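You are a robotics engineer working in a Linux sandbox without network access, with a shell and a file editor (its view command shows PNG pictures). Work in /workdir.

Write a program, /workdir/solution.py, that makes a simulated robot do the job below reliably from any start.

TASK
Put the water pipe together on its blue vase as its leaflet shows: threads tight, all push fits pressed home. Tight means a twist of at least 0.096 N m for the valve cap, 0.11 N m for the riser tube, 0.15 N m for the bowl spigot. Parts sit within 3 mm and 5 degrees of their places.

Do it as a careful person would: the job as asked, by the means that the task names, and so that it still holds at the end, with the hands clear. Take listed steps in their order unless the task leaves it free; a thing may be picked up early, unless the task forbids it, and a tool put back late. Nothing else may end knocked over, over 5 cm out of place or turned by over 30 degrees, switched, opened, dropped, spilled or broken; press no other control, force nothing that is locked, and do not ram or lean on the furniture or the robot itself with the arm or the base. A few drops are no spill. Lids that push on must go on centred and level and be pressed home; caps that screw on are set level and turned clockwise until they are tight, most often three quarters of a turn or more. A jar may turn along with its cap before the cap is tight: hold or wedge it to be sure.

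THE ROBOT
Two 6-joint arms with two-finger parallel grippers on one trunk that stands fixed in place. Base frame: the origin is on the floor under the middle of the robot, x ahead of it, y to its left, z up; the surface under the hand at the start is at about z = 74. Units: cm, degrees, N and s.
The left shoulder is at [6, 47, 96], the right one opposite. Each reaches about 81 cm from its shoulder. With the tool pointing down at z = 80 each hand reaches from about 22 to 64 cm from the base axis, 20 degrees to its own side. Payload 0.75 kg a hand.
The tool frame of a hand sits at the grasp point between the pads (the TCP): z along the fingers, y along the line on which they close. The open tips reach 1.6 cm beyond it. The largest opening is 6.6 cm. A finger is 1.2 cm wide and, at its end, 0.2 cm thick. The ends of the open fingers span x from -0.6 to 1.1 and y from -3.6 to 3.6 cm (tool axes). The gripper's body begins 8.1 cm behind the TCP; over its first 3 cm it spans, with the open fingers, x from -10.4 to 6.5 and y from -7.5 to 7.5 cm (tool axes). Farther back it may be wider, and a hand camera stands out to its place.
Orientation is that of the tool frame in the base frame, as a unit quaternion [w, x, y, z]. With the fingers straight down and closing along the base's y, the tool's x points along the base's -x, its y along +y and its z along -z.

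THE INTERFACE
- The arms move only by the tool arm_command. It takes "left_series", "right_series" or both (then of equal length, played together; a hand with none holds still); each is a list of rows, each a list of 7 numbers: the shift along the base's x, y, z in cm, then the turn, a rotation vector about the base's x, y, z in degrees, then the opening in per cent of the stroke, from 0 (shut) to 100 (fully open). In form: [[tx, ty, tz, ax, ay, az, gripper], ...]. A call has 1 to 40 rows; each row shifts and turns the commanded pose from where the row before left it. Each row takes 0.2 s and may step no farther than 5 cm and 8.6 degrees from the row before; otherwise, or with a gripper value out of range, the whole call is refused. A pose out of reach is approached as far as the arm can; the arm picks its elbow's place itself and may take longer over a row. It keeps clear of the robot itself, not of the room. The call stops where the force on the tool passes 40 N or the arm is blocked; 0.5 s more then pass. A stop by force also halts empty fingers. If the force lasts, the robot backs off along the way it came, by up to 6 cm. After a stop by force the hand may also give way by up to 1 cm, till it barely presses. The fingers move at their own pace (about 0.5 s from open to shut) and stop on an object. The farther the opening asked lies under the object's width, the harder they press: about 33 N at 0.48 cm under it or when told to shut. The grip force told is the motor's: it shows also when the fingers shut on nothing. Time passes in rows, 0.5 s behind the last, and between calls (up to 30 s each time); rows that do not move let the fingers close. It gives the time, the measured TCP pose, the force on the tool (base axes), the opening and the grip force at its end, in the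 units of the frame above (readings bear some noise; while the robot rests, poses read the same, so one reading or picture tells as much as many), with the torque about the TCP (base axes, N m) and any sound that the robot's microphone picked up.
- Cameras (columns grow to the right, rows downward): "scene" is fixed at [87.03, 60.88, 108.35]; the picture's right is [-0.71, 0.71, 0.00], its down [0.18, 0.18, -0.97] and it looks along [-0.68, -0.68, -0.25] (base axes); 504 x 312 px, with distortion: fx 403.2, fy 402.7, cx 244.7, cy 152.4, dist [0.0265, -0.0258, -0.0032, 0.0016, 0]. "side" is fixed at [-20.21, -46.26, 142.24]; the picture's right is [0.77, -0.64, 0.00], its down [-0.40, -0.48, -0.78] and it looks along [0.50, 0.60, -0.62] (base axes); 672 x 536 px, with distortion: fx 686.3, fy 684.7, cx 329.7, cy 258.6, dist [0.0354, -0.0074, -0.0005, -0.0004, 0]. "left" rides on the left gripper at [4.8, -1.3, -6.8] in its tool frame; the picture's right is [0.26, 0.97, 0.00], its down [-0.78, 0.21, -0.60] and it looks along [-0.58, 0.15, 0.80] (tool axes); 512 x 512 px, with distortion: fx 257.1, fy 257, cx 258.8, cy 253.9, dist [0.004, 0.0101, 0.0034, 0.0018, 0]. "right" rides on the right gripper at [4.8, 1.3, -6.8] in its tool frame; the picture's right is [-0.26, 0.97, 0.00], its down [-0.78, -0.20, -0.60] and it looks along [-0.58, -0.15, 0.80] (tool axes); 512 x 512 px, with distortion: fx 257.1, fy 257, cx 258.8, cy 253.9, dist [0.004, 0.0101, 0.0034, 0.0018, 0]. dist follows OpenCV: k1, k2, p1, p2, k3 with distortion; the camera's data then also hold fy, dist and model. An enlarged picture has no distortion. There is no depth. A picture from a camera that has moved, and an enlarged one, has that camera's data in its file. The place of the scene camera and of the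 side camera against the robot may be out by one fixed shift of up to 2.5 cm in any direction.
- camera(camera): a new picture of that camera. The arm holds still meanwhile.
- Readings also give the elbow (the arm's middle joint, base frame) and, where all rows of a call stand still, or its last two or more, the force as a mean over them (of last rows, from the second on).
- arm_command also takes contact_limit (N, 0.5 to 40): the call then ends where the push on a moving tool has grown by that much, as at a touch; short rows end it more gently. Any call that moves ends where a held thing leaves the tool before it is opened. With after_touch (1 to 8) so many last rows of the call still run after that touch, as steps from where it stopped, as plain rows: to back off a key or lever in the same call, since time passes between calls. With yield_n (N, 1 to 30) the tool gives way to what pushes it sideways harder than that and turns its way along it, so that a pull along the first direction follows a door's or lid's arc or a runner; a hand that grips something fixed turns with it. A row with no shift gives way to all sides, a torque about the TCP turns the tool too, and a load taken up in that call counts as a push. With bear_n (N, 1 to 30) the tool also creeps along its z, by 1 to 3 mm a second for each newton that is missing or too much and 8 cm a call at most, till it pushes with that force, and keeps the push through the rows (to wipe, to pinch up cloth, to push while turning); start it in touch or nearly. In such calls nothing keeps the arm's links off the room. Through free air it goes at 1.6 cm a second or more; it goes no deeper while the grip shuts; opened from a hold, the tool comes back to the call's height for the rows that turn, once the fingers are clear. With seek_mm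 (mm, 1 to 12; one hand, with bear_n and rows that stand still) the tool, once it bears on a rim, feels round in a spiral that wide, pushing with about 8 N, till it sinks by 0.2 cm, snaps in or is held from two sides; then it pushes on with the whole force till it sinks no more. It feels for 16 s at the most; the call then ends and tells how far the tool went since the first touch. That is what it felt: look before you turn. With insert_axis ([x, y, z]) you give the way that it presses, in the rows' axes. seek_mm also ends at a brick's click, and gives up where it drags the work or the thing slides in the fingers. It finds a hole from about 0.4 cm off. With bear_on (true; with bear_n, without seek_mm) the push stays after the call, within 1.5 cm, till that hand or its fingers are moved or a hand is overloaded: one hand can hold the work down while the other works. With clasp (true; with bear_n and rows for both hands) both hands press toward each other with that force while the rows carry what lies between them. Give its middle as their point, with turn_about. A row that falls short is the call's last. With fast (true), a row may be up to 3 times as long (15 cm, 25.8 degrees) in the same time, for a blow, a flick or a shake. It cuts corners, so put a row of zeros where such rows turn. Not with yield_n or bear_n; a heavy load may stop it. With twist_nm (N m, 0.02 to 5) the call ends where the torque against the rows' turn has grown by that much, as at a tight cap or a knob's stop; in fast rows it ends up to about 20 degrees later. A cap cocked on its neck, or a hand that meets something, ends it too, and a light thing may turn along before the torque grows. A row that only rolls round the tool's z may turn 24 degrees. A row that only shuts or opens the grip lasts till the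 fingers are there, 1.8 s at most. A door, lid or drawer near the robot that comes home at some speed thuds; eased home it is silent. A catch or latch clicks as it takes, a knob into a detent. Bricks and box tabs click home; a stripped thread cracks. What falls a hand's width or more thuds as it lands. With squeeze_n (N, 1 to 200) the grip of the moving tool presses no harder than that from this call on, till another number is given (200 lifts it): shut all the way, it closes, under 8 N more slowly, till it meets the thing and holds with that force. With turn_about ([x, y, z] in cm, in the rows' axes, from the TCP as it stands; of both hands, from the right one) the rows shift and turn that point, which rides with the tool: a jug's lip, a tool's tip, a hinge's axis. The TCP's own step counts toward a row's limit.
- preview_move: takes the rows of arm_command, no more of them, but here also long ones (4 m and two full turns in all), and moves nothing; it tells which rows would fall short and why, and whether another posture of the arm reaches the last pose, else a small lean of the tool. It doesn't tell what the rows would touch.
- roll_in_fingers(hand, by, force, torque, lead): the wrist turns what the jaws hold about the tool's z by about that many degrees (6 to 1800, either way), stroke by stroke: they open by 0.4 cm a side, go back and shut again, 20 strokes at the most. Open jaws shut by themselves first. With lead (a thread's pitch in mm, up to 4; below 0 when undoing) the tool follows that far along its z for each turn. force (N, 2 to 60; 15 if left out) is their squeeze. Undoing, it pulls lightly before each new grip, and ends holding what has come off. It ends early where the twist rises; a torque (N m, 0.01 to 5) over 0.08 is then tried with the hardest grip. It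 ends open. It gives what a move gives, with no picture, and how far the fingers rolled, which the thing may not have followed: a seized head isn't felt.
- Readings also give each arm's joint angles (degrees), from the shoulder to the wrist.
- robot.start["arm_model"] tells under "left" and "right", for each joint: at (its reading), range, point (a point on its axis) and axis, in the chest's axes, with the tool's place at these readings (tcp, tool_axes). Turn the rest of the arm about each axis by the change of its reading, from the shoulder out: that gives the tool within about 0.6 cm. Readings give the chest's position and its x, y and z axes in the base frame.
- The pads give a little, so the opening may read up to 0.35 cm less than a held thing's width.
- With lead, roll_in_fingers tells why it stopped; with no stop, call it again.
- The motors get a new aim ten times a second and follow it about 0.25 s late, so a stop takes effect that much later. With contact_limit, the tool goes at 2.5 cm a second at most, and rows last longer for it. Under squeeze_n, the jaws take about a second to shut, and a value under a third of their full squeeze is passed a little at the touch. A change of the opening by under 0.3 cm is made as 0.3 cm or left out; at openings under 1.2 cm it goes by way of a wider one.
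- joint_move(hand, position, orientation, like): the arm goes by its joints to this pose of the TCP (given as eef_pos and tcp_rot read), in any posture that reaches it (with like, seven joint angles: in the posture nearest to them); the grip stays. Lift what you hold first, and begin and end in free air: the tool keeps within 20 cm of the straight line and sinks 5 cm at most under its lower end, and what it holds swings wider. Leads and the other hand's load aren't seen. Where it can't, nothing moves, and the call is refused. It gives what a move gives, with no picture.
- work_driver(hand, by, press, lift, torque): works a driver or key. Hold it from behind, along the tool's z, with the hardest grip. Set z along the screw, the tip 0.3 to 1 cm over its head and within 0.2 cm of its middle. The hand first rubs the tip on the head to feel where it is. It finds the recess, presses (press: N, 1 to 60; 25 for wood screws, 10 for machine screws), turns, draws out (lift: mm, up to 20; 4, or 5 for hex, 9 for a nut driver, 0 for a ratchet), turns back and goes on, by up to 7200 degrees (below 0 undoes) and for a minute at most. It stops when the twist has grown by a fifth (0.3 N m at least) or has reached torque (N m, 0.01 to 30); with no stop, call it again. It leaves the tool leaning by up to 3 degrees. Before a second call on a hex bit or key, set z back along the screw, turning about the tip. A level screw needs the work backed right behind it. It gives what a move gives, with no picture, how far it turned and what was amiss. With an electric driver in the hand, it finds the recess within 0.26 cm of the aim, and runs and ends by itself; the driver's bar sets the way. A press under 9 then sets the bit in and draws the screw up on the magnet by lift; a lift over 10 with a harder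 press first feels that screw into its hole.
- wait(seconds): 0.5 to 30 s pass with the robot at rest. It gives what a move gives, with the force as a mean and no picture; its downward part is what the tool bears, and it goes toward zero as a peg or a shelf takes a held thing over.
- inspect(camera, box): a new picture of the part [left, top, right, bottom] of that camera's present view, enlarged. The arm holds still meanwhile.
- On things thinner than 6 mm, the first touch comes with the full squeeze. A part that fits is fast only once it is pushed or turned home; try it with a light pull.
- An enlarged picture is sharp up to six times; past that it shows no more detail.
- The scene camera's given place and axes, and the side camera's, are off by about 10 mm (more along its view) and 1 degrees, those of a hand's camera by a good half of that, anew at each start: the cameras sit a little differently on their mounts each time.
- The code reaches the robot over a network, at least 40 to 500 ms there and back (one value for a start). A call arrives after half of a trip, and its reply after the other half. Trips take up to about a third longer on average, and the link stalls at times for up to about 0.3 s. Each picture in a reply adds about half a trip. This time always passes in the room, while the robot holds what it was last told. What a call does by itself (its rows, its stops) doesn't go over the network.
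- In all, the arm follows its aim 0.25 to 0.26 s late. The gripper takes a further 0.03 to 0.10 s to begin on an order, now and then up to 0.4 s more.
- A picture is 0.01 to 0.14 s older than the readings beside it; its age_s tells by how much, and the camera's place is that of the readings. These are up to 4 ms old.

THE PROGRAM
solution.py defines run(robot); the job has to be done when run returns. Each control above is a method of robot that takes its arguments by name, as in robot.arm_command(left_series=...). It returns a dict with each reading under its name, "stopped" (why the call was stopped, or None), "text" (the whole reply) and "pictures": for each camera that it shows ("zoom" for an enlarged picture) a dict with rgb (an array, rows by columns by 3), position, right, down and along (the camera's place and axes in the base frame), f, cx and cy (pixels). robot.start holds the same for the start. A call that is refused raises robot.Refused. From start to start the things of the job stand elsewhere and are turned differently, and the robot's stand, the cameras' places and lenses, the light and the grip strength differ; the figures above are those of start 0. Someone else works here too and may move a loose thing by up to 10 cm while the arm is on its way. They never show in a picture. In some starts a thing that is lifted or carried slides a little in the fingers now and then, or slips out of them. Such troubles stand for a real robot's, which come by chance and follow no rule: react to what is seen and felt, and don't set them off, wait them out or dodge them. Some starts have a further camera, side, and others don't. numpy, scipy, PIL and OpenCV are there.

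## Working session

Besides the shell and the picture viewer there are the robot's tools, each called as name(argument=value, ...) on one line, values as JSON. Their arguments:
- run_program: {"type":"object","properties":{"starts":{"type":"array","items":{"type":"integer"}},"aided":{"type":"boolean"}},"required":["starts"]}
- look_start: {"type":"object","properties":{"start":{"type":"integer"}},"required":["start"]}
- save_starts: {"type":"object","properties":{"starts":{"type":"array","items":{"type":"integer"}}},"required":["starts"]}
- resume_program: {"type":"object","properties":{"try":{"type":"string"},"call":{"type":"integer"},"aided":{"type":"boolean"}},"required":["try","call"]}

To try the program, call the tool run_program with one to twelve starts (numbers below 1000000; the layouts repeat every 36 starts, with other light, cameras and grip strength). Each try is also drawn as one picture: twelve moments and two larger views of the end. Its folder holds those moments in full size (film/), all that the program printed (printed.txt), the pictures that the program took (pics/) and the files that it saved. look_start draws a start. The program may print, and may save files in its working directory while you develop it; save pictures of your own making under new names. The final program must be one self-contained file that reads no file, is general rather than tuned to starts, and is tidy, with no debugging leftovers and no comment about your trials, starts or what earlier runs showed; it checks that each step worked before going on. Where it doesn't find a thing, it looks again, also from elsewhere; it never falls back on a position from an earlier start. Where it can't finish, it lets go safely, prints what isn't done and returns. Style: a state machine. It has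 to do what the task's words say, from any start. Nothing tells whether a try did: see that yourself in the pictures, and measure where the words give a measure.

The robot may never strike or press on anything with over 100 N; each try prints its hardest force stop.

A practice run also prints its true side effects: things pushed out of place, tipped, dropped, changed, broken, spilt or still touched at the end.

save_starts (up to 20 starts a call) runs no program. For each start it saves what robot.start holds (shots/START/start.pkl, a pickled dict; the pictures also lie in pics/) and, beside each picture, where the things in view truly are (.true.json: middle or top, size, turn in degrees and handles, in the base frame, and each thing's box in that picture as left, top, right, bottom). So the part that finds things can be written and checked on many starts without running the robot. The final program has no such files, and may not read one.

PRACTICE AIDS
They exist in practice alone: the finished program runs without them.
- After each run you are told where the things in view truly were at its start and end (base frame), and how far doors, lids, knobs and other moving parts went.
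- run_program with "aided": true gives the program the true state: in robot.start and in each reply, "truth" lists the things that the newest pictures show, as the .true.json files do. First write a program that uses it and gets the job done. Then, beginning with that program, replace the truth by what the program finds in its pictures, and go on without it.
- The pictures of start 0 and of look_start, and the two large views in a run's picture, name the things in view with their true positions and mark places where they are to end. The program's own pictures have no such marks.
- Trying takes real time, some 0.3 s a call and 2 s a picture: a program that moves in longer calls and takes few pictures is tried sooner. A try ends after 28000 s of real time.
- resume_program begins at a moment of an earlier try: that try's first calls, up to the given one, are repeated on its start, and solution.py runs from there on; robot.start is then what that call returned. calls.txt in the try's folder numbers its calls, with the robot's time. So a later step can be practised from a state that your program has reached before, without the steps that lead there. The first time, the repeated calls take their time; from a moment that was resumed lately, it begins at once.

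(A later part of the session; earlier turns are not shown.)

```bash
cd /workdir/dev; W=200 ./rg 044_start148 655 772; ls /workdir/runs/044_start148 | head -20
```

```text
655 r riser ok 0.52 0.93 1 [34.91 -0.03 86.23] t67.0 loc [0.03 0.07 7.89] TRUE [35.4 0.4 86.2] t66
655 STATE carry riser 1559s cpu 326 277M
655 ERRAND right riser 1.15 fit [-0.25 6.69] tilts 67.33 0.6
655 STATE fit riser 1559s cpu 326 277M
656 r 40 [40.85 -16.26 99.18] F [-4.9 -3.6 -2.6] w 0.87 33.3 
657 r 1 [40.86 -16.25 99.19] F [-4.8 -3.7 -1.8] w 0.87 33.0 
658 pipe vas71 whi83!17 val64 bla61 hub?42 hos?43 [40.58 -17.28] 107 [41.0 -17.0 83.0] 107.0 t0
658 r riser ok 0.52 0.92 0 [40.89 -17.02 95.12] t0.9 loc [0.02 0.03 8.04] TRUE [41.3 -16.7 95.2] t1
659 l 32 [35.59 -11.46 91.32] F [-1.5 5.1 2.5] w 6.58 0.1 
660 pipe vas54 whi80 val65 bla58 hub54 hos?38 [40.54 -17.27] 107 [41.0 -17.0 83.0] 107.0 t0
660 l riser ok 0.41 0.72 2 [40.83 -16.92 95.15] t1.0 loc [0.01 0.02 8.04] TRUE [41.4 -16.7 95.2] t1
661 pipe whi83 val67 bla54 hub53 hos?44 [40.53 -17.26] 107 [41.0 -17.0 83.0] 107.0 t0
661 l riser ok 0.44 0.7 6 [40.82 -16.89 95.19] t1.1 loc [0.01 0.04 8.02] TRUE [41.4 -16.7 95.2] t1
662 r 6 [40.52 -16.5 97.51] F [6.7 6.6 0.4] w 0.87 32.7 miss [-1.3 1.3 -0.8]
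663 r 5 [40.64 -16.6 97.53] F [-2.9 -3.3 -2.2] w 0.87 32.8 miss [-0.4 0. -0.4]
664 l 16 [35.63 -11.48 91.44] F [3.3 -5.8 -4.1] w 6.58 0.1 
665 pipe vas57 whi81 val68 bla59 hub53 hos?42 [40.52 -17.27] 107 [41.0 -17.0 83.0] 107.0 t0
665 l riser ok 0.54 0.81 5 [40.56 -17.18 93.62] t0.7 loc [0.03 0. 8.01] TRUE [41.1 -17.0 93.6] t1
666 pipe whi75 val65 bla67 hub49 hos46 [40.51 -17.26] 107 [41.0 -17.0 83.0] 107.0 t0
666 l riser ok 0.54 0.8 7 [40.57 -17.16 93.64] t1.3 loc [0.05 -0.03 8.01] TRUE [41.2 -17.0 93.6] t1
667 r 5 [40.78 -16.8 97.03] F [6.2 5.7 0.1] w 0.87 33.0 miss [1.2 -0.6 -0.]
668 pipe vas71 whi65 val62!32 bla66!12 hub49 hos?56 [40.57 -17.33] 107 [41.0 -17.0 83.0] 107.0 t0
668 r riser ok 0.54 0.91 3 [40.71 -17.46 92.97] t0.5 loc [0.05 0. 8.03] TRUE [41.2 -17.2 93.0] t1
669 pipe val71 bla66 hub47 hos49 [40.56 -17.29] 107 [41.0 -17.0 83.0] 107.0 t0
669 l riser ok 0.53 0.86 5 [40.69 -17.45 92.98] t0.4 loc [0.08 -0.02 8.02] TRUE [41.2 -17.2 93.0] t1
670 r 5 [40.73 -16.88 96.96] F [6.8 5.2 -0.7] w 0.87 33.0 miss [-0. -1.1 0.9]
671 r 5 [40.61 -16.69 96.86] F [-4.7 -4.2 -0.9] w 0.87 32.7 miss [-1.4 0.4 -0.1]
672 r 5 [40.72 -16.68 96.84] F [-2.6 -2.6 -1.2] w 0.87 33.6 miss [-0.1 0.9 -0.5]
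673 r 5 [40.67 -16.56 96.22] F [-0.4 1.3 3.7] w 0.87 32.7 miss [-0.8 1.1 1.4]
674 pipe val71 bla68 hub55 hos48 [40.56 -17.28] 107 [41.0 -17.0 83.0] 107.0 t0
674 l riser ok 0.61 0.86 1 [40.49 -17.21 92.23] t1.7 loc [0.17 -0.18 7.97] TRUE [41.0 -17.0 92.2] t0
675 r 2 [40.69 -16.6 96.22] F [-2. -0.2 4.1] w 0.87 33.2 miss [-1. 1. 2.1]
676 pipe whi73 val68 bla67 hub57 hos48 [40.56 -17.27] 107 [41.0 -17.0 83.0] 107.0 t0
676 l riser ok 0.62 0.86 1 [40.47 -17.21 92.23] t1.8 loc [0.25 -0.29 7.97] TRUE [41.0 -17.0 92.2] t0
677 r 1 [40.97 -16.78 96.12] F [0.7 -0.6 3.2] w 1.97 0.1 
678 r 9 [41.02 -16.97 100.06] F [0.4 0.9 -3.3] w 1.97 0.1 miss [-0. -0.4 -0.4]
679 pipe val69 bla50 hub56 hos48 [40.51 -17.24] 107 [41.0 -17.0 83.0] 107.0 t0
679 l riser ok 0.57 1.0 1 [40.49 -17.21 92.2] t1.8 loc [-0.09 -0.07 11.1] TRUE [41.0 -17.0 92.2] t0
679 STATE choose riser 1626s cpu 350 286M
679 STATE fasten riser 1626s cpu 350 286M
679 STATE steady riser 1626s cpu 350 286M
679 HOLD 5.44 [4.6 0. 9.7] [-0.95 0. -0.31] 7
680 l 26 [37.35 -7.48 88.17] F [2.8 -4.6 -3.5] w 3.88 0.0 
681 l hub ok 0.6 0.51 0 [40.5 -17.27 82.94] t0.2 loc [-0.01 -0.01 -6.02] TRUE [41.0 -17.0 83.0] t0
682 l 9 [37.86 -9.89 87.13] F [-3.9 5.5 1.1] w 3.88 0.0 miss [-1.7 1.5 -0.8]
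683 l hub ok 0.56 0.54 0 [40.48 -17.29 82.94] t0.3 loc [-0.01 -0.01 -6.02] TRUE [41.0 -17.0 83.0] t0
684 l 5 [38.4 -11.51 86.65] F [-2.3 7.2 3.5] w 3.88 0.0 miss [0.2 -0. -0.5]
685 l 4 [38.64 -12.06 86.54] F [-4.5 7.2 2.6] w 3.88 0.1 miss [0.7 0. 0.3]
686 l 1 [38.66 -12.1 86.56] F [-5.4 9.7 3.6] w 2.55 32.9 
686 STATE screw riser 1645s cpu 352 286M
687 r 29 [40.95 -16.73 100.78] F [-4.5 -3.8 -1.4] w 4.27 0.1 
688 MOVED riser 0.52
688 pipe vas63 whi82!15 val48 bla58 hub56!10 hos?43 [40.55 -17.27] 107 [41.0 -17.1 83.0] 107.0 t0
688 r riser ok 0.66 0.84 8 [40.67 -17.44 91.09] t4.2 loc [-0.45 -0.25 10.04] TRUE [41.0 -17.1 92.2] t0
689 r 4 [40.9 -16.69 100.65] F [6.5 4.9 1.2] w 4.27 0.1 
690 r 2 [40.81 -16.83 100.59] F [6.3 5.7 1.5] w 4.27 0.0 
691 r 3 [40.82 -16.82 100.64] F [0.8 1.2 -1.9] w 4.27 0.0 
692 r 2 [40.87 -16.92 100.67] F [2.9 3.5 -1.5] w 4.27 0.1 
693 r 2 [40.88 -16.9 100.69] F [5.1 4.4 0.] w 4.27 0.2 
694 r 20 [41.05 -16.64 89.41] F [0.7 0.7 7.8] w 3.69 0.1 miss [0.2 0.9 2.8]
695 r 4 [41.05 -16.64 89.41] F [-0.1 1.1 11.7] w 3.71 1.3 miss [0.2 0.9 2.7]
696 r 4 [41.05 -16.64 89.42] F [0.6 2.7 13.8] w 3.71 0.9 miss [0.4 0.8 2.6]
697 r 4 [41.05 -16.65 89.44] F [0.2 1.3 16.7] w 3.72 1.3 miss [0.5 1. 2.9]
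698 r 5 [41.07 -16.65 89.4] F [-6.6 -2.6 14.7] w 3.71 1.3 miss [0.6 0.9 2.6]
699 r 1 [41.05 -16.77 89.36] F [-9. -5.7 15.9] w 2.64 33.1 
700 r 4 [41.15 -16.93 89.35] F [-2.9 -3.1 23.3] w 2.52 33.1 
701 r 2 [41.13 -16.97 89.34] F [-1.2 -3.8 24.1] w 2.52 32.8 
702 r 1 [41.42 -16.74 89.39] F [2.5 2.5 20.8] w 3.71 0.0 
703 pipe vas63!11 val?23 bla?78 hub53 hos49 [40.59 -17.24] 107 [41.1 -17.1 83.0] 107.0 t0
703 r riser ok 0.57 0.79 12 [40.67 -17.42 91.54] t6.0 loc [-0.62 -0.1 10.53] TRUE [41.1 -17.1 92.2] t0
704 r 5 [40.9 -16.26 89.36] F [0.1 0.8 12.] w 3.64 0.0 
705 r 5 [40.87 -16.28 89.4] F [8. 9.2 8.7] w 3.6 0.0 miss [-1.6 4.2 -1.5]
706 r 4 [40.69 -16.69 89.38] F [5.2 8.1 9.1] w 3.76 2.1 miss [-3.6 0.1 -1.8]
707 r 5 [40.72 -16.66 89.36] F [-6.2 -1.6 11.9] w 3.72 0.1 miss [-3.4 0.3 -1.8]
707 PRINT In 'screw': the right hand met something on its way.
707 STATE recover riser 1690s cpu 359 286M
708 r 1 [40.67 -16.84 89.35] F [-8.6 -2.6 14.4] w 4.45 0.0 
709 r 18 [40.65 -17.91 99.23] F [0. 0.2 -3.3] w 4.52 0.1 miss [0.3 -11.3 -13.7]
710 l 1 [38.74 -12.29 86.62] F [0.7 -0.2 1.4] w 3.66 0.1 
711 l 9 [37.37 -8.6 87.82] F [3.8 -6.9 -3.9] w 3.66 0.0 miss [-1.5 0.8 0.2]
711 STATE choose riser 1700s cpu 359 286M
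712 r 22 [29.59 -19.08 101.31] F [3.5 4.2 2.1] w 6.6 0.0 
713 r vase ok 0.51 0.53 1 [40.46 -17.44 79.2] t0.4 TRUE [41.0 -17.2 79.2] t0
714 r valve cap ok 0.65 1.0 2 [41.77 -21.39 88.58] t0.1 loc [-4.09 0.01 10.76] TRUE [42.2 -21.1 88.6] t0
714 r black seal ok 0.76 0.31 4 [39.4 -13.51 88.87] t0.1 loc [4.09 -0. 11.13] TRUE [39.8 -13.3 88.9] t0
714 r hub None 0.46 0.46 -1 [40.57 -17.42 82.89] t0.2 loc [-0.01 -0.02 -6.03] TRUE [41.0 -17.2 83.0] t0
714 ERRAND right riser 7.56 fit [0. 6.6] tilts 6.14 0.14
714 STATE take riser 1705s cpu 370 286M
715 r 32 [40.17 -15.72 100.1] F [-5.6 -4.6 -2.3] w 2.52 0.0 
716 MOVED riser 0.34
716 r riser ok 0.56 1.0 4 [40.57 -17.42 92.19] t0.2 loc [0. -0.01 11.12] TRUE [41.0 -17.2 92.2] t0
717 r 7 [40.54 -16.37 98.25] F [2.7 4.1 -0.8] w 2.52 0.1 miss [-0.5 0.9 0.2]
718 r riser ok 0.54 1.0 0 [40.57 -17.42 92.2] t0.2 loc [0. -0.01 11.13] TRUE [41.0 -17.2 92.2] t0
719 r 7 [40.63 -16.36 96.64] F [0.4 1.1 1.9] w 2.52 0.0 miss [0. 0.9 0.1]
720 r 4 [40.57 -16.44 96.14] F [0.5 1.6 1.9] w 2.52 0.1 miss [-0.5 -0.2 1.3]
721 r 1 [40.52 -16.46 96.11] F [-1.3 -1. 3.7] w 0.87 32.8 
722 r 6 [40.38 -16.68 99.37] F [-0.6 0.5 -12.1] w 0.87 33.3 miss [-1.5 -2.3 -12.2]
723 r riser ok 0.56 0.93 0 [40.42 -17.69 95.45] t1.4 loc [0.24 -0.01 7.92] TRUE [40.8 -17.5 95.4] t2
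723 STATE carry riser 1736s cpu 372 286M
723 ERRAND right riser 1.15 fit [-0.06 6.72] tilts 1.6 0.08
723 STATE fit riser 1736s cpu 372 286M
724 r 19 [40.54 -16.53 98.32] F [3.7 1.9 -7.9] w 0.87 33.3 
725 MOVED valve cap 0.4
725 pipe vas?42 val58!34 bla?5 hub?34 [38.57 -17.11] 95 [40.7 -17.4 85.1] 68.0 t1
725 r hose spigot False 0.12 0.98 -1 [38.24 -12.98 90.63] t0.5 loc [-0.01 0. 0.52] TRUE [42.4 -13.5 92.7] t1
725 r riser ok 0.49 0.94 0 [40.35 -17.58 94.29] t0.5 loc [0.23 -0.02 7.91] TRUE [40.8 -17.3 94.3] t1
726 l 24 [32.88 -7.16 91.9] F [3.8 -6.2 -3.1] w 6.56 0.0 
727 l vase False 0.18 0.32 -1 [38.56 -17.12 79.33] t0.3 TRUE [40.6 -17.5 81.3] t1
727 l valve cap False 0.33 0.89 -1 [38.91 -21.15 88.75] t0.5 loc [-4.09 0.01 10.76] TRUE [39.2 -21.2 90.7] t1
727 pipe bla?39 [38.57 -17.11] 95 [40.7 -17.5 85.0] 68.0 t1
727 l hub False 0.24 0.53 -1 [38.57 -17.11 83.02] t0.4 loc [-0.01 -0.02 -6.03] TRUE [40.7 -17.5 85.0] t1
727 l hose spigot False 0.26 0.95 -1 [38.24 -12.98 90.63] t0.5 loc [-0.01 0. 0.52] TRUE [42.3 -13.6 92.6] t1
727 l riser ok 0.52 0.78 4 [40.21 -17.62 94.26] t0.6 loc [0.27 -0.07 7.87] TRUE [40.8 -17.4 94.3] t1
727 PRINT In 'fit': the pipe was not seen where it should be.
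727 STATE recover riser 1753s cpu 380 286M
728 r 3 [40.5 -16.66 99.14] F [-5.1 -4.2 -13.3] w 0.87 33.3 miss [-0.1 -0.4 1.2]
728 STATE choose riser 1759s cpu 380 286M
729 l 21 [32.7 -5.6 100.71] F [-0.3 -1.1 -3.7] w 6.56 0.0 
730 l vase ok 0.36 0.62 23 [41.08 -18.42 79.34] t0.3 TRUE [40.7 -17.5 82.4] t1
731 l 34 [41.49 -1.96 95.43] F [0.1 -0.7 1.2] w 6.56 0.1 
732 l vase False 0.15 0.6 -1 [41.08 -18.42 79.34] t0.3 TRUE [40.8 -17.4 82.5] t1
733 l 35 [27.4 -11.05 97.55] F [-0.9 7.4 0.] w 6.56 0.1 
734 l vase False 0.31 0.68 -1 [41.08 -18.42 79.34] t0.3 TRUE [40.9 -17.4 82.5] t1
735 l 39 [27.83 43.97 110.95] F [3. -2. 2.2] w 6.56 0.1 
736 r 25 [33.24 -14.57 96.47] F [0.1 0.6 -2.3] w 0.88 32.9 
739 r riser False 0.15 0.83 -1 [35.21 -15.72 93.14] t23.1 loc [0.26 -0.07 7.88] TRUE [35.0 -15.0 92.8] t10
739 r riser False 0.08 0.65 -1 [35.22 -15.76 93.15] t23.1 loc [0.26 -0.07 7.88] TRUE [35.0 -15.0 92.8] t10
740 r 28 [46.38 -25.93 97.63] F [-5.4 -1.5 9.5] w 1.07 33.1 
743 r dish False 0.21 0.78 -1 [52.73 -18.53 74.83] t0.2 TRUE [53.0 -18.4 75.8] t12
744 r dish False 0.18 0.78 -1 [52.73 -18.53 74.83] t0.2 TRUE [53.0 -18.4 75.8] t12
744 r riser False 0.08 0.85 -1 [47.63 -26.15 93.78] t26.5 loc [0.26 -0.07 7.88] TRUE [47.6 -25.7 93.3] t12
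746 r dish False 0.18 0.78 -1 [52.74 -18.52 74.83] t0.2 TRUE [53.0 -18.4 75.8] t12
746 r riser False 0.14 0.48 -1 [47.7 -26.21 93.78] t26.6 loc [0.26 -0.07 7.88] TRUE [47.6 -25.7 93.3] t12
747 r 27 [32.58 -6.39 99.05] F [-1.1 -6.7 14.2] w 0.92 32.8 
750 r riser False 0.29 0.85 -1 [33.8 -6.57 95.09] t17.0 loc [0.26 -0.07 7.88] TRUE [34.0 -6.5 94.6] t9
750 r block False 0.22 0.66 -1 [29.64 0.84 74.99] t0.1
751 r block False 0.25 0.67 -1 [29.64 0.84 74.99] t0.1
751 r collar False 0.15 0.84 -1 [34.86 -2.28 75.26] t0.0 TRUE [35.3 -2.1 75.3] t0
752 r collar False 0.1 0.74 -1 [34.86 -2.28 75.26] t0.0 TRUE [35.3 -2.1 75.3] t0
757 r riser False 0.28 0.7 -1 [33.73 -6.47 95.09] t17.0 loc [0.26 -0.07 7.88] TRUE [33.9 -6.4 94.6] t9
758 r block False 0.24 0.66 -1 [29.63 0.83 74.99] t0.1
759 r collar False 0.08 0.77 -1 [34.86 -2.28 75.26] t0.0 TRUE [35.3 -2.1 75.3] t0
761 r 18 [33.13 -16.55 94.97] F [-0.1 1. 9.3] w 2.12 33.1 {'heard': 'pop'}
762 Z ball 85.8/86.8/87.7 white 82.1/85.3/88.4 hub 76.0/84.3/92.5 valve 85.3/87.1/89.0 black 89.3/90.9/92.5 hose 89.8/92.2/94.7 riser 87.5/91.8/96.1
763 Z ball 85.8/86.7/87.7 white 82.1/85.2/88.4 hub 76.0/84.3/92.5 valve 85.3/87.1/89.0 black 89.3/90.9/92.5 hose 89.8/92.2/94.7 riser 87.5/91.8/96.1
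764 r riser False 0.05 0.9 -1 [34.37 -18.8 92.05] t23.3 loc [0.26 -0.07 7.88] TRUE [34.6 -16.1 91.8] t36
769 r riser False 0.06 0.51 -1 [34.38 -18.86 92.] t23.2 loc [0.26 -0.07 7.88] TRUE [34.7 -16.2 91.7] t36
770 r 28 [32.98 -17.06 97.4] F [-0.5 -2.3 -0.6] w 0.0 23.6 STOP 5: the held thing left the tool 
770 PRINT In 'choose': the riser slipped out of the right hand.
770 STATE recover riser 1856s cpu 406 286M
770 STATE choose riser 1856s cpu 406 286M
771 r 23 [28. -9.03 89.89] F [-0.2 0.4 2.1] w 6.56 0.0 
772 r vase False 0.16 0.75 -1 [41.08 -18.43 79.34] t0.3 TRUE [33.0 -18.5 78.9] t108
calls.txt
ck_0000_survey.pkl
ck_0078_arrange.pkl
ck_0078_choose.pkl
ck_0078_make_site.pkl
ck_0078_take.pkl
ck_0087_carry.pkl
ck_0087_set_down.pkl
ck_0094_choose.pkl
ck_0094_make_site.pkl
ck_0094_take.pkl
ck_0104_carry.pkl
ck_0104_set_down.pkl
ck_0112_choose.pkl
ck_0112_make_site.pkl
ck_0112_take.pkl
ck_0121_carry.pkl
ck_0121_fit.pkl
ck_0153_choose.pkl
ck_0153_fasten.pkl
```

```bash
cd /workdir/dev; W=170 ./rg 044_start148 360 449 | grep -v "pipe vas\|pipe whi" | cut -c1-150
```

```text
360 l 16 [38.29 -12.53 97.14] F [4.1 -8.3 -0.8] w 6.56 0.1 
361 pipe bla85 hub?43 [40.38 -17.11] 104 [40.9 -16.8 83.0] 104.0 t0
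361 l valve cap ok 0.51 0.77 1 [41.31 -21.13 90.86] t0.3 loc [0.95 -0.01 2.32] TRUE [41.9 -20.9 90.8] t0
362 pipe hub58 [40.39 -17.1] 104 [40.9 -16.8 83.0] 104.0 t0
362 l valve cap ok 0.71 0.75 1 [41.3 -21.13 90.85] t0.3 loc [0.95 -0.01 2.32] TRUE [41.9 -20.9 90.8] t0
363 r 4 [42.15 -21.85 92.27] F [1. 1.3 1.6] w 2.47 33.0 miss [0.4 -0. 0.1]
364 r valve cap ok 0.67 0.94 0 [41.44 -21.21 90.27] t0.4 loc [0.95 -0. 2.33] TRUE [42.0 -20.9 90.3] t0
365 pipe hub53 [40.39 -17.13] 104 [40.9 -16.8 83.0] 104.0 t0
365 l valve cap ok 0.74 0.75 11 [41.42 -21.21 90.22] t0.4 loc [0.97 0. 2.35] TRUE [41.9 -20.9 90.1] t0
366 r 4 [42.15 -21.9 92.07] F [-0.8 -0.6 1.2] w 2.47 33.5 miss [-0.2 0. -0.4]
367 r 4 [42.3 -21.83 91.74] F [-3.3 -1.5 9.4] w 2.47 32.9 miss [1.2 0.8 4.6]
368 pipe hub53 [40.4 -17.1] 103 [40.9 -16.8 83.0] 104.0 t0
368 l valve cap ok 0.73 0.76 4 [41.49 -21.03 89.89] t0.3 loc [0.91 -0.02 2.26] TRUE [42.1 -20.8 89.8] t0
369 r 2 [42.33 -21.83 91.72] F [-0.4 -1.7 9.2] w 2.47 33.1 miss [3. 1.6 5.7]
370 pipe hub52 [40.4 -17.1] 104 [40.9 -16.8 83.0] 104.0 t0
370 l valve cap ok 0.72 0.76 1 [41.52 -21.02 89.88] t0.0 loc [0.95 -0.01 2.24] TRUE [42.1 -20.8 89.8] t0
371 r 2 [42.33 -21.84 91.72] F [2.4 0.4 8.9] w 2.47 33.3 miss [4.4 1.7 5.6]
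372 pipe hub53 [40.38 -17.07] 104 [40.9 -16.8 83.0] 104.0 t0
372 l valve cap ok 0.71 0.76 0 [41.53 -21.02 89.86] t0.2 loc [0.96 -0.02 2.25] TRUE [42.1 -20.8 89.8] t0
373 r 8 [42.12 -21.99 91.73] F [6.8 3.3 2.] w 2.47 33.4 miss [4.5 0.7 5.6]
374 pipe hub53 [40.37 -17.06] 104 [40.9 -16.8 83.0] 104.0 t0
374 l valve cap ok 0.7 0.76 0 [41.34 -21.15 89.87] t0.6 loc [0.98 -0.03 2.25] TRUE [41.9 -20.9 89.8] t1
375 r 4 [42.1 -21.99 91.7] F [3.6 -0.7 8.8] w 2.47 33.1 miss [4.7 -0.5 5.3]
376 pipe hub54 [40.35 -17.04] 104 [40.9 -16.8 83.0] 104.0 t0
376 l valve cap ok 0.7 0.77 0 [41.32 -21.13 89.85] t0.9 loc [0.97 -0.03 2.26] TRUE [41.9 -20.9 89.8] t1
377 r 2 [42.07 -21.99 91.7] F [0.1 -1.1 5.6] w 2.47 32.8 miss [4.7 -1.6 5.3]
378 pipe hub53 [40.34 -17.02] 104 [40.9 -16.8 83.0] 104.0 t0
378 l valve cap ok 0.69 0.76 0 [41.3 -21.14 89.81] t0.8 loc [1.01 -0.04 2.28] TRUE [41.9 -20.9 89.8] t1
379 r 2 [42.07 -21.97 91.68] F [-2.6 -4.9 9.4] w 2.47 32.8 miss [4.7 -3. 4.6]
380 pipe hub55 [40.33 -17.] 104 [40.9 -16.8 83.0] 104.0 t0
380 l valve cap ok 0.69 0.76 0 [41.29 -21.13 89.78] t1.4 loc [1. -0.05 2.29] TRUE [41.9 -20.9 89.8] t1
380 PRINT In 'fit': the valve cap did not go in.
380 STATE recover valve cap 913s cpu 200 277M
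381 r 7 [41.48 -21.69 93.58] F [0.3 -0.5 -4.9] w 2.47 34.1 miss [-5.5 1.3 -7.]
381 STATE choose valve cap 917s cpu 200 277M
381 STATE carry valve cap 917s cpu 200 277M
381 ERRAND right valve cap 3.34 fit [-0.09 1.3] tilts 36.91 36.73
381 STATE fit valve cap 917s cpu 200 277M
382 l 32 [27.66 43.66 110.4] F [2.9 -1.6 2.1] w 6.56 0.1 
383 r 39 [40.17 -19.88 92.75] F [-0.3 -0.3 1.8] w 2.47 33.0 
384 pipe hub62 [40.3 -16.96] 104 [40.9 -16.8 83.0] 104.0 t0
384 r valve cap ok 0.7 0.94 0 [40.98 -20.67 91.64] t0.6 loc [0.92 0.01 2.34] TRUE [41.5 -20.5 91.7] t1
385 l 35 [35.99 -5.59 93.11] F [-3.5 3.5 2.2] w 6.56 0.0 
386 l valve cap ok 0.59 0.41 5 [40.94 -20.79 91.6] t0.2 loc [0.94 -0. 2.33] TRUE [41.4 -20.5 91.6] t1
387 pipe bla85 hub47 [40.35 -16.99] 104 [40.9 -16.8 83.0] 104.0 t0
387 l valve cap ok 0.66 0.7 4 [40.94 -20.8 91.56] t0.3 loc [0.95 -0. 2.33] TRUE [41.4 -20.5 91.5] t1
388 r 5 [40.53 -19.99 91.99] F [-0.5 0.4 2.2] w 2.47 32.9 miss [0.3 1. 0.8]
389 l 16 [36.46 -5.51 93.2] F [-4.5 4.1 1.3] w 6.56 0.1 
390 l valve cap ok 0.57 0.68 0 [41.36 -20.95 90.82] t0.5 loc [0.95 -0. 2.33] TRUE [41.9 -20.6 90.8] t1
391 pipe bla86 hub55 [40.34 -16.99] 104 [40.9 -16.8 83.0] 104.0 t0
391 l valve cap ok 0.72 0.69 2 [41.36 -20.94 90.8] t0.6 loc [0.96 0. 2.33] TRUE [41.9 -20.7 90.8] t1
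392 r 5 [40.46 -20.17 91.43] F [0.1 -0.9 1.3] w 2.47 33.2 miss [-0.2 -1.3 0.7]
393 pipe hub54 [40.33 -17.] 104 [40.9 -16.8 83.0] 104.0 t0
393 r valve cap ok 0.66 0.94 0 [41.24 -21.05 90.34] t0.7 loc [0.94 0.01 2.32] TRUE [41.8 -20.8 90.4] t0
394 pipe bla87 hub51 [40.33 -16.99] 104 [40.9 -16.8 83.0] 104.0 t0
394 l valve cap ok 0.74 0.67 2 [41.25 -21.04 90.37] t0.6 loc [0.94 0.01 2.31] TRUE [41.8 -20.8 90.4] t0
395 r 4 [40.45 -20. 90.91] F [0.3 -0.5 1.5] w 2.47 33.6 miss [0.4 0.5 -2.1]
396 r 5 [40.47 -20.09 91.1] F [3.6 2.9 -2.7] w 2.47 32.5 miss [0.4 -0.3 0.]
397 r 6 [40.46 -19.95 90.83] F [-1.3 1.1 8.1] w 2.47 32.2 miss [0.3 1.3 5.1]
398 pipe bla87 hub46 [40.33 -16.99] 104 [40.9 -16.8 83.0] 105.0 t0
398 l valve cap ok 0.74 0.68 1 [41.32 -20.82 89.79] t0.4 loc [0.98 0.01 2.33] TRUE [41.8 -20.5 89.8] t1
399 r 2 [40.5 -19.95 90.83] F [0.4 3.5 8.1] w 2.47 32.9 miss [0.2 2.8 4.5]
400 pipe bla86 hub46 [40.34 -16.98] 104 [40.9 -16.8 83.0] 105.0 t0
400 l valve cap ok 0.74 0.67 0 [41.35 -20.82 89.79] t0.5 loc [0.98 0.02 2.32] TRUE [41.8 -20.5 89.8] t1
401 r 2 [40.51 -19.95 90.83] F [1.1 4.2 7.5] w 2.47 33.1 miss [-0. 4.4 4.8]
402 pipe bla87 hub48 [40.33 -16.98] 104 [40.9 -16.8 83.0] 105.0 t0
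402 l valve cap ok 0.74 0.68 0 [41.34 -20.79 89.79] t0.5 loc [1.01 0.02 2.3] TRUE [41.8 -20.5 89.8] t1
403 r 2 [40.51 -19.97 90.83] F [1.2 5.6 8.] w 2.47 33.2 miss [-0.1 6.1 4.7]
404 pipe bla87 hub49 [40.33 -16.98] 104 [40.9 -16.8 83.0] 105.0 t0
404 l valve cap ok 0.74 0.67 0 [41.34 -20.79 89.8] t0.5 loc [1.02 0.03 2.29] TRUE [41.9 -20.5 89.8] t1
405 r 2 [40.51 -19.99 90.83] F [2.3 6.6 8.3] w 2.47 33.7 miss [0. 6.4 4.9]
406 pipe bla86 hub50 [40.35 -17.] 105 [40.9 -16.8 83.0] 105.0 t0
406 l valve cap ok 0.73 0.68 0 [41.32 -20.8 89.8] t0.5 loc [1.04 0.02 2.29] TRUE [41.9 -20.6 89.8] t1
407 r 2 [40.5 -20.02 90.83] F [1.4 6. 8.6] w 2.47 32.9 miss [-1.1 6.5 4.6]
408 pipe bla87 hub50 [40.35 -16.99] 105 [40.9 -16.8 83.0] 105.0 t0
408 l valve cap ok 0.72 0.67 0 [41.33 -20.8 89.79] t0.5 loc [1.05 0.02 2.27] TRUE [41.9 -20.6 89.8] t1
409 r 2 [40.51 -20.04 90.83] F [0.6 4. 7.6] w 2.47 32.9 miss [-2.3 6.2 4.9]
410 pipe bla86 hub47 [40.34 -16.99] 105 [40.9 -16.8 83.0] 105.0 t0
410 l valve cap ok 0.74 0.67 0 [41.34 -20.83 89.8] t0.6 loc [1.04 0.03 2.3] TRUE [41.9 -20.6 89.8] t1
410 PRINT In 'fit': the valve cap did not go in.
410 STATE recover valve cap 988s cpu 221 277M
411 r 6 [40.63 -20.64 92.74] F [-0.9 0.7 -4.9] w 2.47 32.8 miss [0.8 -6.6 -4.8]
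411 STATE choose valve cap 992s cpu 222 277M
411 STATE carry valve cap 992s cpu 222 277M
411 ERRAND right valve cap 3.88 fit [-0.06 1.32] tilts 36.5 36.42
411 STATE fit valve cap 992s cpu 222 277M
412 r 40 [42.48 -21.46 93.61] F [-4.6 -1.1 -0.8] w 2.47 33.3 
413 r 2 [42.5 -21.46 93.62] F [-4.8 -1.8 0.3] w 2.47 32.7 
414 r valve cap ok 0.65 0.94 0 [41.54 -21.5 91.9] t0.6 loc [0.93 0.02 2.32] TRUE [42.0 -21.3 91.8] t1
415 l 21 [38.01 -12.11 96.97] F [-4.2 8.5 -1.2] w 6.56 0.1 
416 l valve cap ok 0.66 0.5 7 [41.42 -21.5 91.95] t0.2 loc [0.93 0. 2.32] TRUE [42.1 -21.3 91.9] t1
417 pipe hub62 [40.38 -17.05] 105 [40.9 -16.8 83.0] 105.0 t0
417 l valve cap ok 0.76 0.93 4 [41.43 -21.5 91.95] t0.4 loc [0.94 -0. 2.32] TRUE [42.1 -21.3 91.9] t1
418 r 6 [42.72 -20.98 92.53] F [-4.4 -1.7 -0.3] w 2.47 33.1 miss [1.2 0.2 0.5]
419 l 24 [34.18 -11.64 89.16] F [-0.1 -0.2 3.1] w 6.56 0.0 
420 l valve cap ok 0.69 0.93 2 [41.6 -20.94 90.87] t0.6 loc [0.95 -0.01 2.31] TRUE [42.2 -20.8 90.8] t1
421 pipe hub48 [40.38 -17.07] 105 [40.9 -16.8 83.0] 105.0 t0
421 l valve cap ok 0.77 0.93 3 [41.61 -20.94 90.85] t0.6 loc [0.96 -0.01 2.3] TRUE [42.3 -20.7 90.8] t1
422 r 5 [42.65 -20.95 92.05] F [1.8 0.2 0.6] w 2.47 32.8 miss [0.5 0.6 0.2]
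423 r valve cap ok 0.64 0.94 1 [41.62 -21.04 90.29] t0.6 loc [0.95 0. 2.31] TRUE [42.1 -20.8 90.3] t1
424 pipe hub46 [40.42 -17.05] 105 [40.9 -16.8 83.0] 105.0 t0
424 l valve cap ok 0.69 0.95 25 [41.6 -21.05 90.28] t0.3 loc [0.95 0.02 2.32] TRUE [42.0 -20.8 90.3] t1
425 r 5 [42.52 -20.95 92.01] F [3. 0.6 -1.2] w 2.47 32.5 miss [-1.7 0.2 2.]
426 r 5 [42.76 -20.89 91.6] F [-6. -2.4 -0.6] w 2.47 32.6 miss [0.5 0.7 -2.2]
427 r 5 [42.77 -20.89 91.89] F [5.5 2. -2.5] w 2.47 32.7 miss [0.9 0.8 0.9]
428 r 5 [42.62 -20.99 91.69] F [8.3 2.8 -1.6] w 2.47 33.2 miss [-0.6 -0.3 -1.3]
429 r 5 [42.56 -21.03 91.86] F [-1.2 0.3 -3.9] w 2.47 32.5 miss [-1.3 -0.7 0.5]
430 r 5 [42.63 -21.03 91.86] F [-5.3 -1.7 0.4] w 2.47 33.2 miss [-0.7 -0.8 0.5]
431 r 6 [42.82 -20.94 91.57] F [-2. -2.8 9.7] w 2.47 33.0 miss [1.3 0.4 5.5]
432 pipe hub46 [40.42 -17.04] 105 [40.9 -16.8 83.0] 105.0 t0
432 l valve cap ok 0.72 0.92 4 [41.65 -20.95 89.88] t1.1 loc [0.97 -0.02 2.3] TRUE [42.2 -20.8 89.8] t1
433 r 2 [42.84 -20.93 91.56] F [-0.7 -2. 8.3] w 2.47 33.6 miss [4. 1.5 5.4]
434 pipe hub?44 [40.42 -17.04] 105 [40.9 -16.8 83.0] 105.0 t0
434 l valve cap ok 0.73 0.93 0 [41.67 -20.94 89.87] t0.8 loc [0.98 -0.01 2.29] TRUE [42.3 -20.8 89.8] t1
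435 r 8 [42.77 -20.96 91.59] F [8.9 1.5 2.3] w 2.47 33.0 miss [5.5 1.7 5.7]
436 pipe hub46 [40.41 -17.02] 105 [40.9 -16.8 83.0] 105.0 t0
436 l valve cap ok 0.72 0.93 1 [41.62 -20.97 89.86] t1.2 loc [1.01 -0.03 2.3] TRUE [42.2 -20.8 89.8] t1
437 r 2 [42.69 -20.96 91.57] F [8.9 2.7 2.8] w 2.47 33.6 miss [5.9 1.8 5.3]
438 pipe hub47 [40.4 -17.] 105 [40.9 -16.8 83.0] 105.0 t0
438 l valve cap ok 0.73 0.92 0 [41.54 -20.98 89.85] t1.1 loc [1.03 -0.02 2.3] TRUE [42.1 -20.8 89.8] t1
439 r 2 [42.65 -20.97 91.57] F [7.4 2.1 5.] w 2.47 33.4 miss [5.8 1.4 5.2]
440 pipe hub46 [40.39 -16.99] 105 [40.9 -16.8 83.0] 105.0 t0
440 l valve cap ok 0.73 0.92 0 [41.52 -20.99 89.84] t1.3 loc [1.04 -0.03 2.3] TRUE [42.1 -20.8 89.8] t1
441 r 3 [42.56 -20.99 91.54] F [-0.2 -0.6 4.] w 2.47 33.4 miss [5.3 0.9 5.]
442 pipe hub46 [40.37 -17.] 105 [40.9 -16.8 83.0] 105.0 t0
442 l valve cap ok 0.73 0.92 2 [41.42 -21.04 89.82] t0.7 loc [1.04 0.01 2.3] TRUE [42.0 -20.9 89.8] t1
443 r 2 [42.46 -20.95 91.16] F [1.5 -0.5 1.9] w 2.47 32.7 miss [4.2 0.7 1.]
444 pipe hub46 [40.35 -16.97] 105 [40.9 -16.8 83.0] 105.0 t0
444 l valve cap ok 0.73 0.93 0 [41.33 -20.99 89.41] t0.7 loc [1.06 -0. 2.3] TRUE [41.9 -20.8 89.4] t1
445 r 5 [42.58 -20.91 90.64] F [-8.8 -5.5 3.3] w 2.47 32.6 miss [0.6 -0.5 0.9]
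446 pipe hub47 [40.36 -16.97] 105 [40.9 -16.8 83.0] 105.0 t0
446 l valve cap ok 0.74 0.92 0 [41.44 -20.97 88.91] t0.3 loc [1.07 -0.02 2.31] TRUE [42.0 -20.8 88.9] t0
447 r 1 [42.74 -20.84 90.44] F [-6.3 -2.8 -1.1] w 3.55 0.1 
448 r 8 [44.56 -22.55 93.67] F [-1.1 0.2 -2.9] w 3.55 0.1 miss [1.8 -0.1 -0.2]
449 pipe hub?44 [40.38 -16.96] 105 [40.9 -16.8 83.0] 106.0 t0
449 l valve cap ok 0.76 1.0 0 [41.45 -20.91 88.91] t0.2 loc [-4.11 -0.01 11.] TRUE [42.0 -20.8 88.9] t0
449 STATE choose valve cap 1074s cpu 245 277M
449 STATE fasten valve cap 1074s cpu 245 277M
449 STATE steady valve cap 1074s cpu 245 277M
449 HOLD 5.45 [4.6 0. 9.7] [-0.95 0. -0.31] 22
```

```bash
cd /workdir/dev; sed -n 1,75p src/h_plan.py
```

```text
# ---------------------------------------------------------------- the leaflet's steps, and ways to hold the parts

class Step:
    """A part's seat on the part under it, how far above the seat the two meet, and how it is made fast.

    The fingertips can press on the part at a (height, opening), and a push fit then snaps home.
    A thread is turned by a pinch at a (height, width) and needs a torque (N m).
    """

    def __init__(self, name, onto, seat, entry, offset=0.0, stem=0.0, press=None, snaps=False, torque=None, pinch=None):
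        self.name, self.onto, self.entry, self.mouth = name, onto, entry, entry + stem
        self.press, self.snaps, self.torque, self.pinch = press, snaps, torque, pinch
        self.seat = Pose(p=(offset, 0, seat))


STEPS = [
    Step("white seal", "vase", 8.9, 1.6, press=(2.5, 4.3), snaps=True),
    Step("hub", "white seal", -6.0, 1.82, stem=6.68, press=(10.6, 3.8), snaps=True),
    Step("ball", "hub", 10.7, 1.22, -PORT),
    Step("black seal", "hub", 11.11, 1.0, PORT, press=(1.8, 1.6), snaps=True),
    Step("valve cap", "hub", 10.77, 1.15, -PORT, torque=0.096, pinch=(0.6, 2.58)),
    Step("hose spigot", "black seal", 0.5, 1.3, press=(4.1, 0.0), snaps=True),
    Step("riser", "hub", 10.78, 0.67, press=(1.5, 1.7), torque=0.11, pinch=(0.45, 2.79)),
    Step("collar", "riser", 1.5, 6.9, press=(2.6, 1.5)),
    Step("bead", "riser", 4.1, 4.3, press=(3.0, 1.55)),
    Step("dish", "riser", 7.1, 1.3, press=(0.26, 1.6)),
    Step("bowl spigot", "riser", 7.5, 0.9, press=(1.3, 2.05), torque=0.15, pinch=(0.45, 2.7)),
    Step("orange seal", "bowl spigot", 1.3, 1.5, press=(0.79, 2.6), snaps=True),
    Step("head", "orange seal", 0.79, 1.21, press=(3.7, 0.0), snaps=True),
    Step("lid", "head", 4.5, 0.7, press=(1.6, 2.5)),
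]
HUB, OFF_AXIS, HEAD = STEPS[1], STEPS[2:6], STEPS[12]

# Places to pinch: the point (x, z) on the part, its width there, the slope of the wall (degrees), and how far
# a soft part is squashed to hold it. A cone can only be pinched at its foot (z = 0), with the fingertips on the table.
HOLDS = {
    "vase": [(0, 9.4, 5.27)],
    "white seal": [(2.18, 2.15, 0.95), (1.91, 0.4, 0.43)],
    "hub": [(PORT, 11.55, 2.3), (-PORT, 11.5, 1.78), (4.6, 9.7, 2.4), (-4.6, 9.7, 2.4), (0, 9.8, 5.19), (0, 7.55, 3.38)],
    "ball": [(0, 0.8, 1.2)],
    "black seal": [(0, 1.6, 2.3, 0, 0.16), (0, 0.3, 1.62, 0, 0.16)],
    "valve cap": [(0, 1.4, 2.58), (0, 0.5, 2.58)],
    "hose spigot": [(0, 3.35, 1.34), (0, 1.7, 1.88)],
    "riser": [(0, 3.0, 1.0), (0, 6.6, 1.0), (0, 1.0, 2.79), (0, 0.45, 2.79)],
    "collar": [(0, 0, 3.57)],
    "bead": [(0, 1.7, 3.8)],
    "dish": [(5.5, 1.05, 0.25, 33)],
    "bowl spigot": [(0, 2.2, 1.58), (0, 0.7, 2.7)],
    "orange seal": [(0, 1.6, 2.35, 0, 0.2), (0, 0.4, 3.19, 0, 0.2)],
    "head": [(0, 4.55, 5.37), (0, 0.9, 3.57)],
    "lid": [(0, 2.8, 1.77), (0, 0.8, 5.6)],
}
AMPLE, SCANT = 1.5, 0.9
SPINS = [Pose(rot(EZ * spin)) for spin in range(0, 360, 15)]
# The far corners (x, y toward the middle, z) of the boxes that the robot keeps clear round its trunk and a shoulder.
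TRUNK = np.array([[17.7, 99.0, 85.3], [15.0, -33.0, 92.0]])
CLUTTER = 5.0  # How high other things on the bench are taken to be.
PARK = np.array([10.0, -25.0, 105.0, 0.0, 100.0, 0.0])


def on_tiptoe(R, z):
    """The tool's pose with these axes in which the lowest edge of the fingertips is at this height on a part's axis."""
    return Pose(R, z * EZ - R @ [PINCH[0] - np.clip(1.4 * R[2, 0], -0.35, 0.35), 0, TIP])


class Grip:
    """The tool's pose in a part's frame, the part's width there, and the openings that let it in and hold it."""

    rank, low = 0.0, False

    def __init__(self, pose, width, play, closing=0.0):
        self.pose, self.width, self.opening, self.closing = pose, width, min(width + play, Arm.STROKE), closing
```

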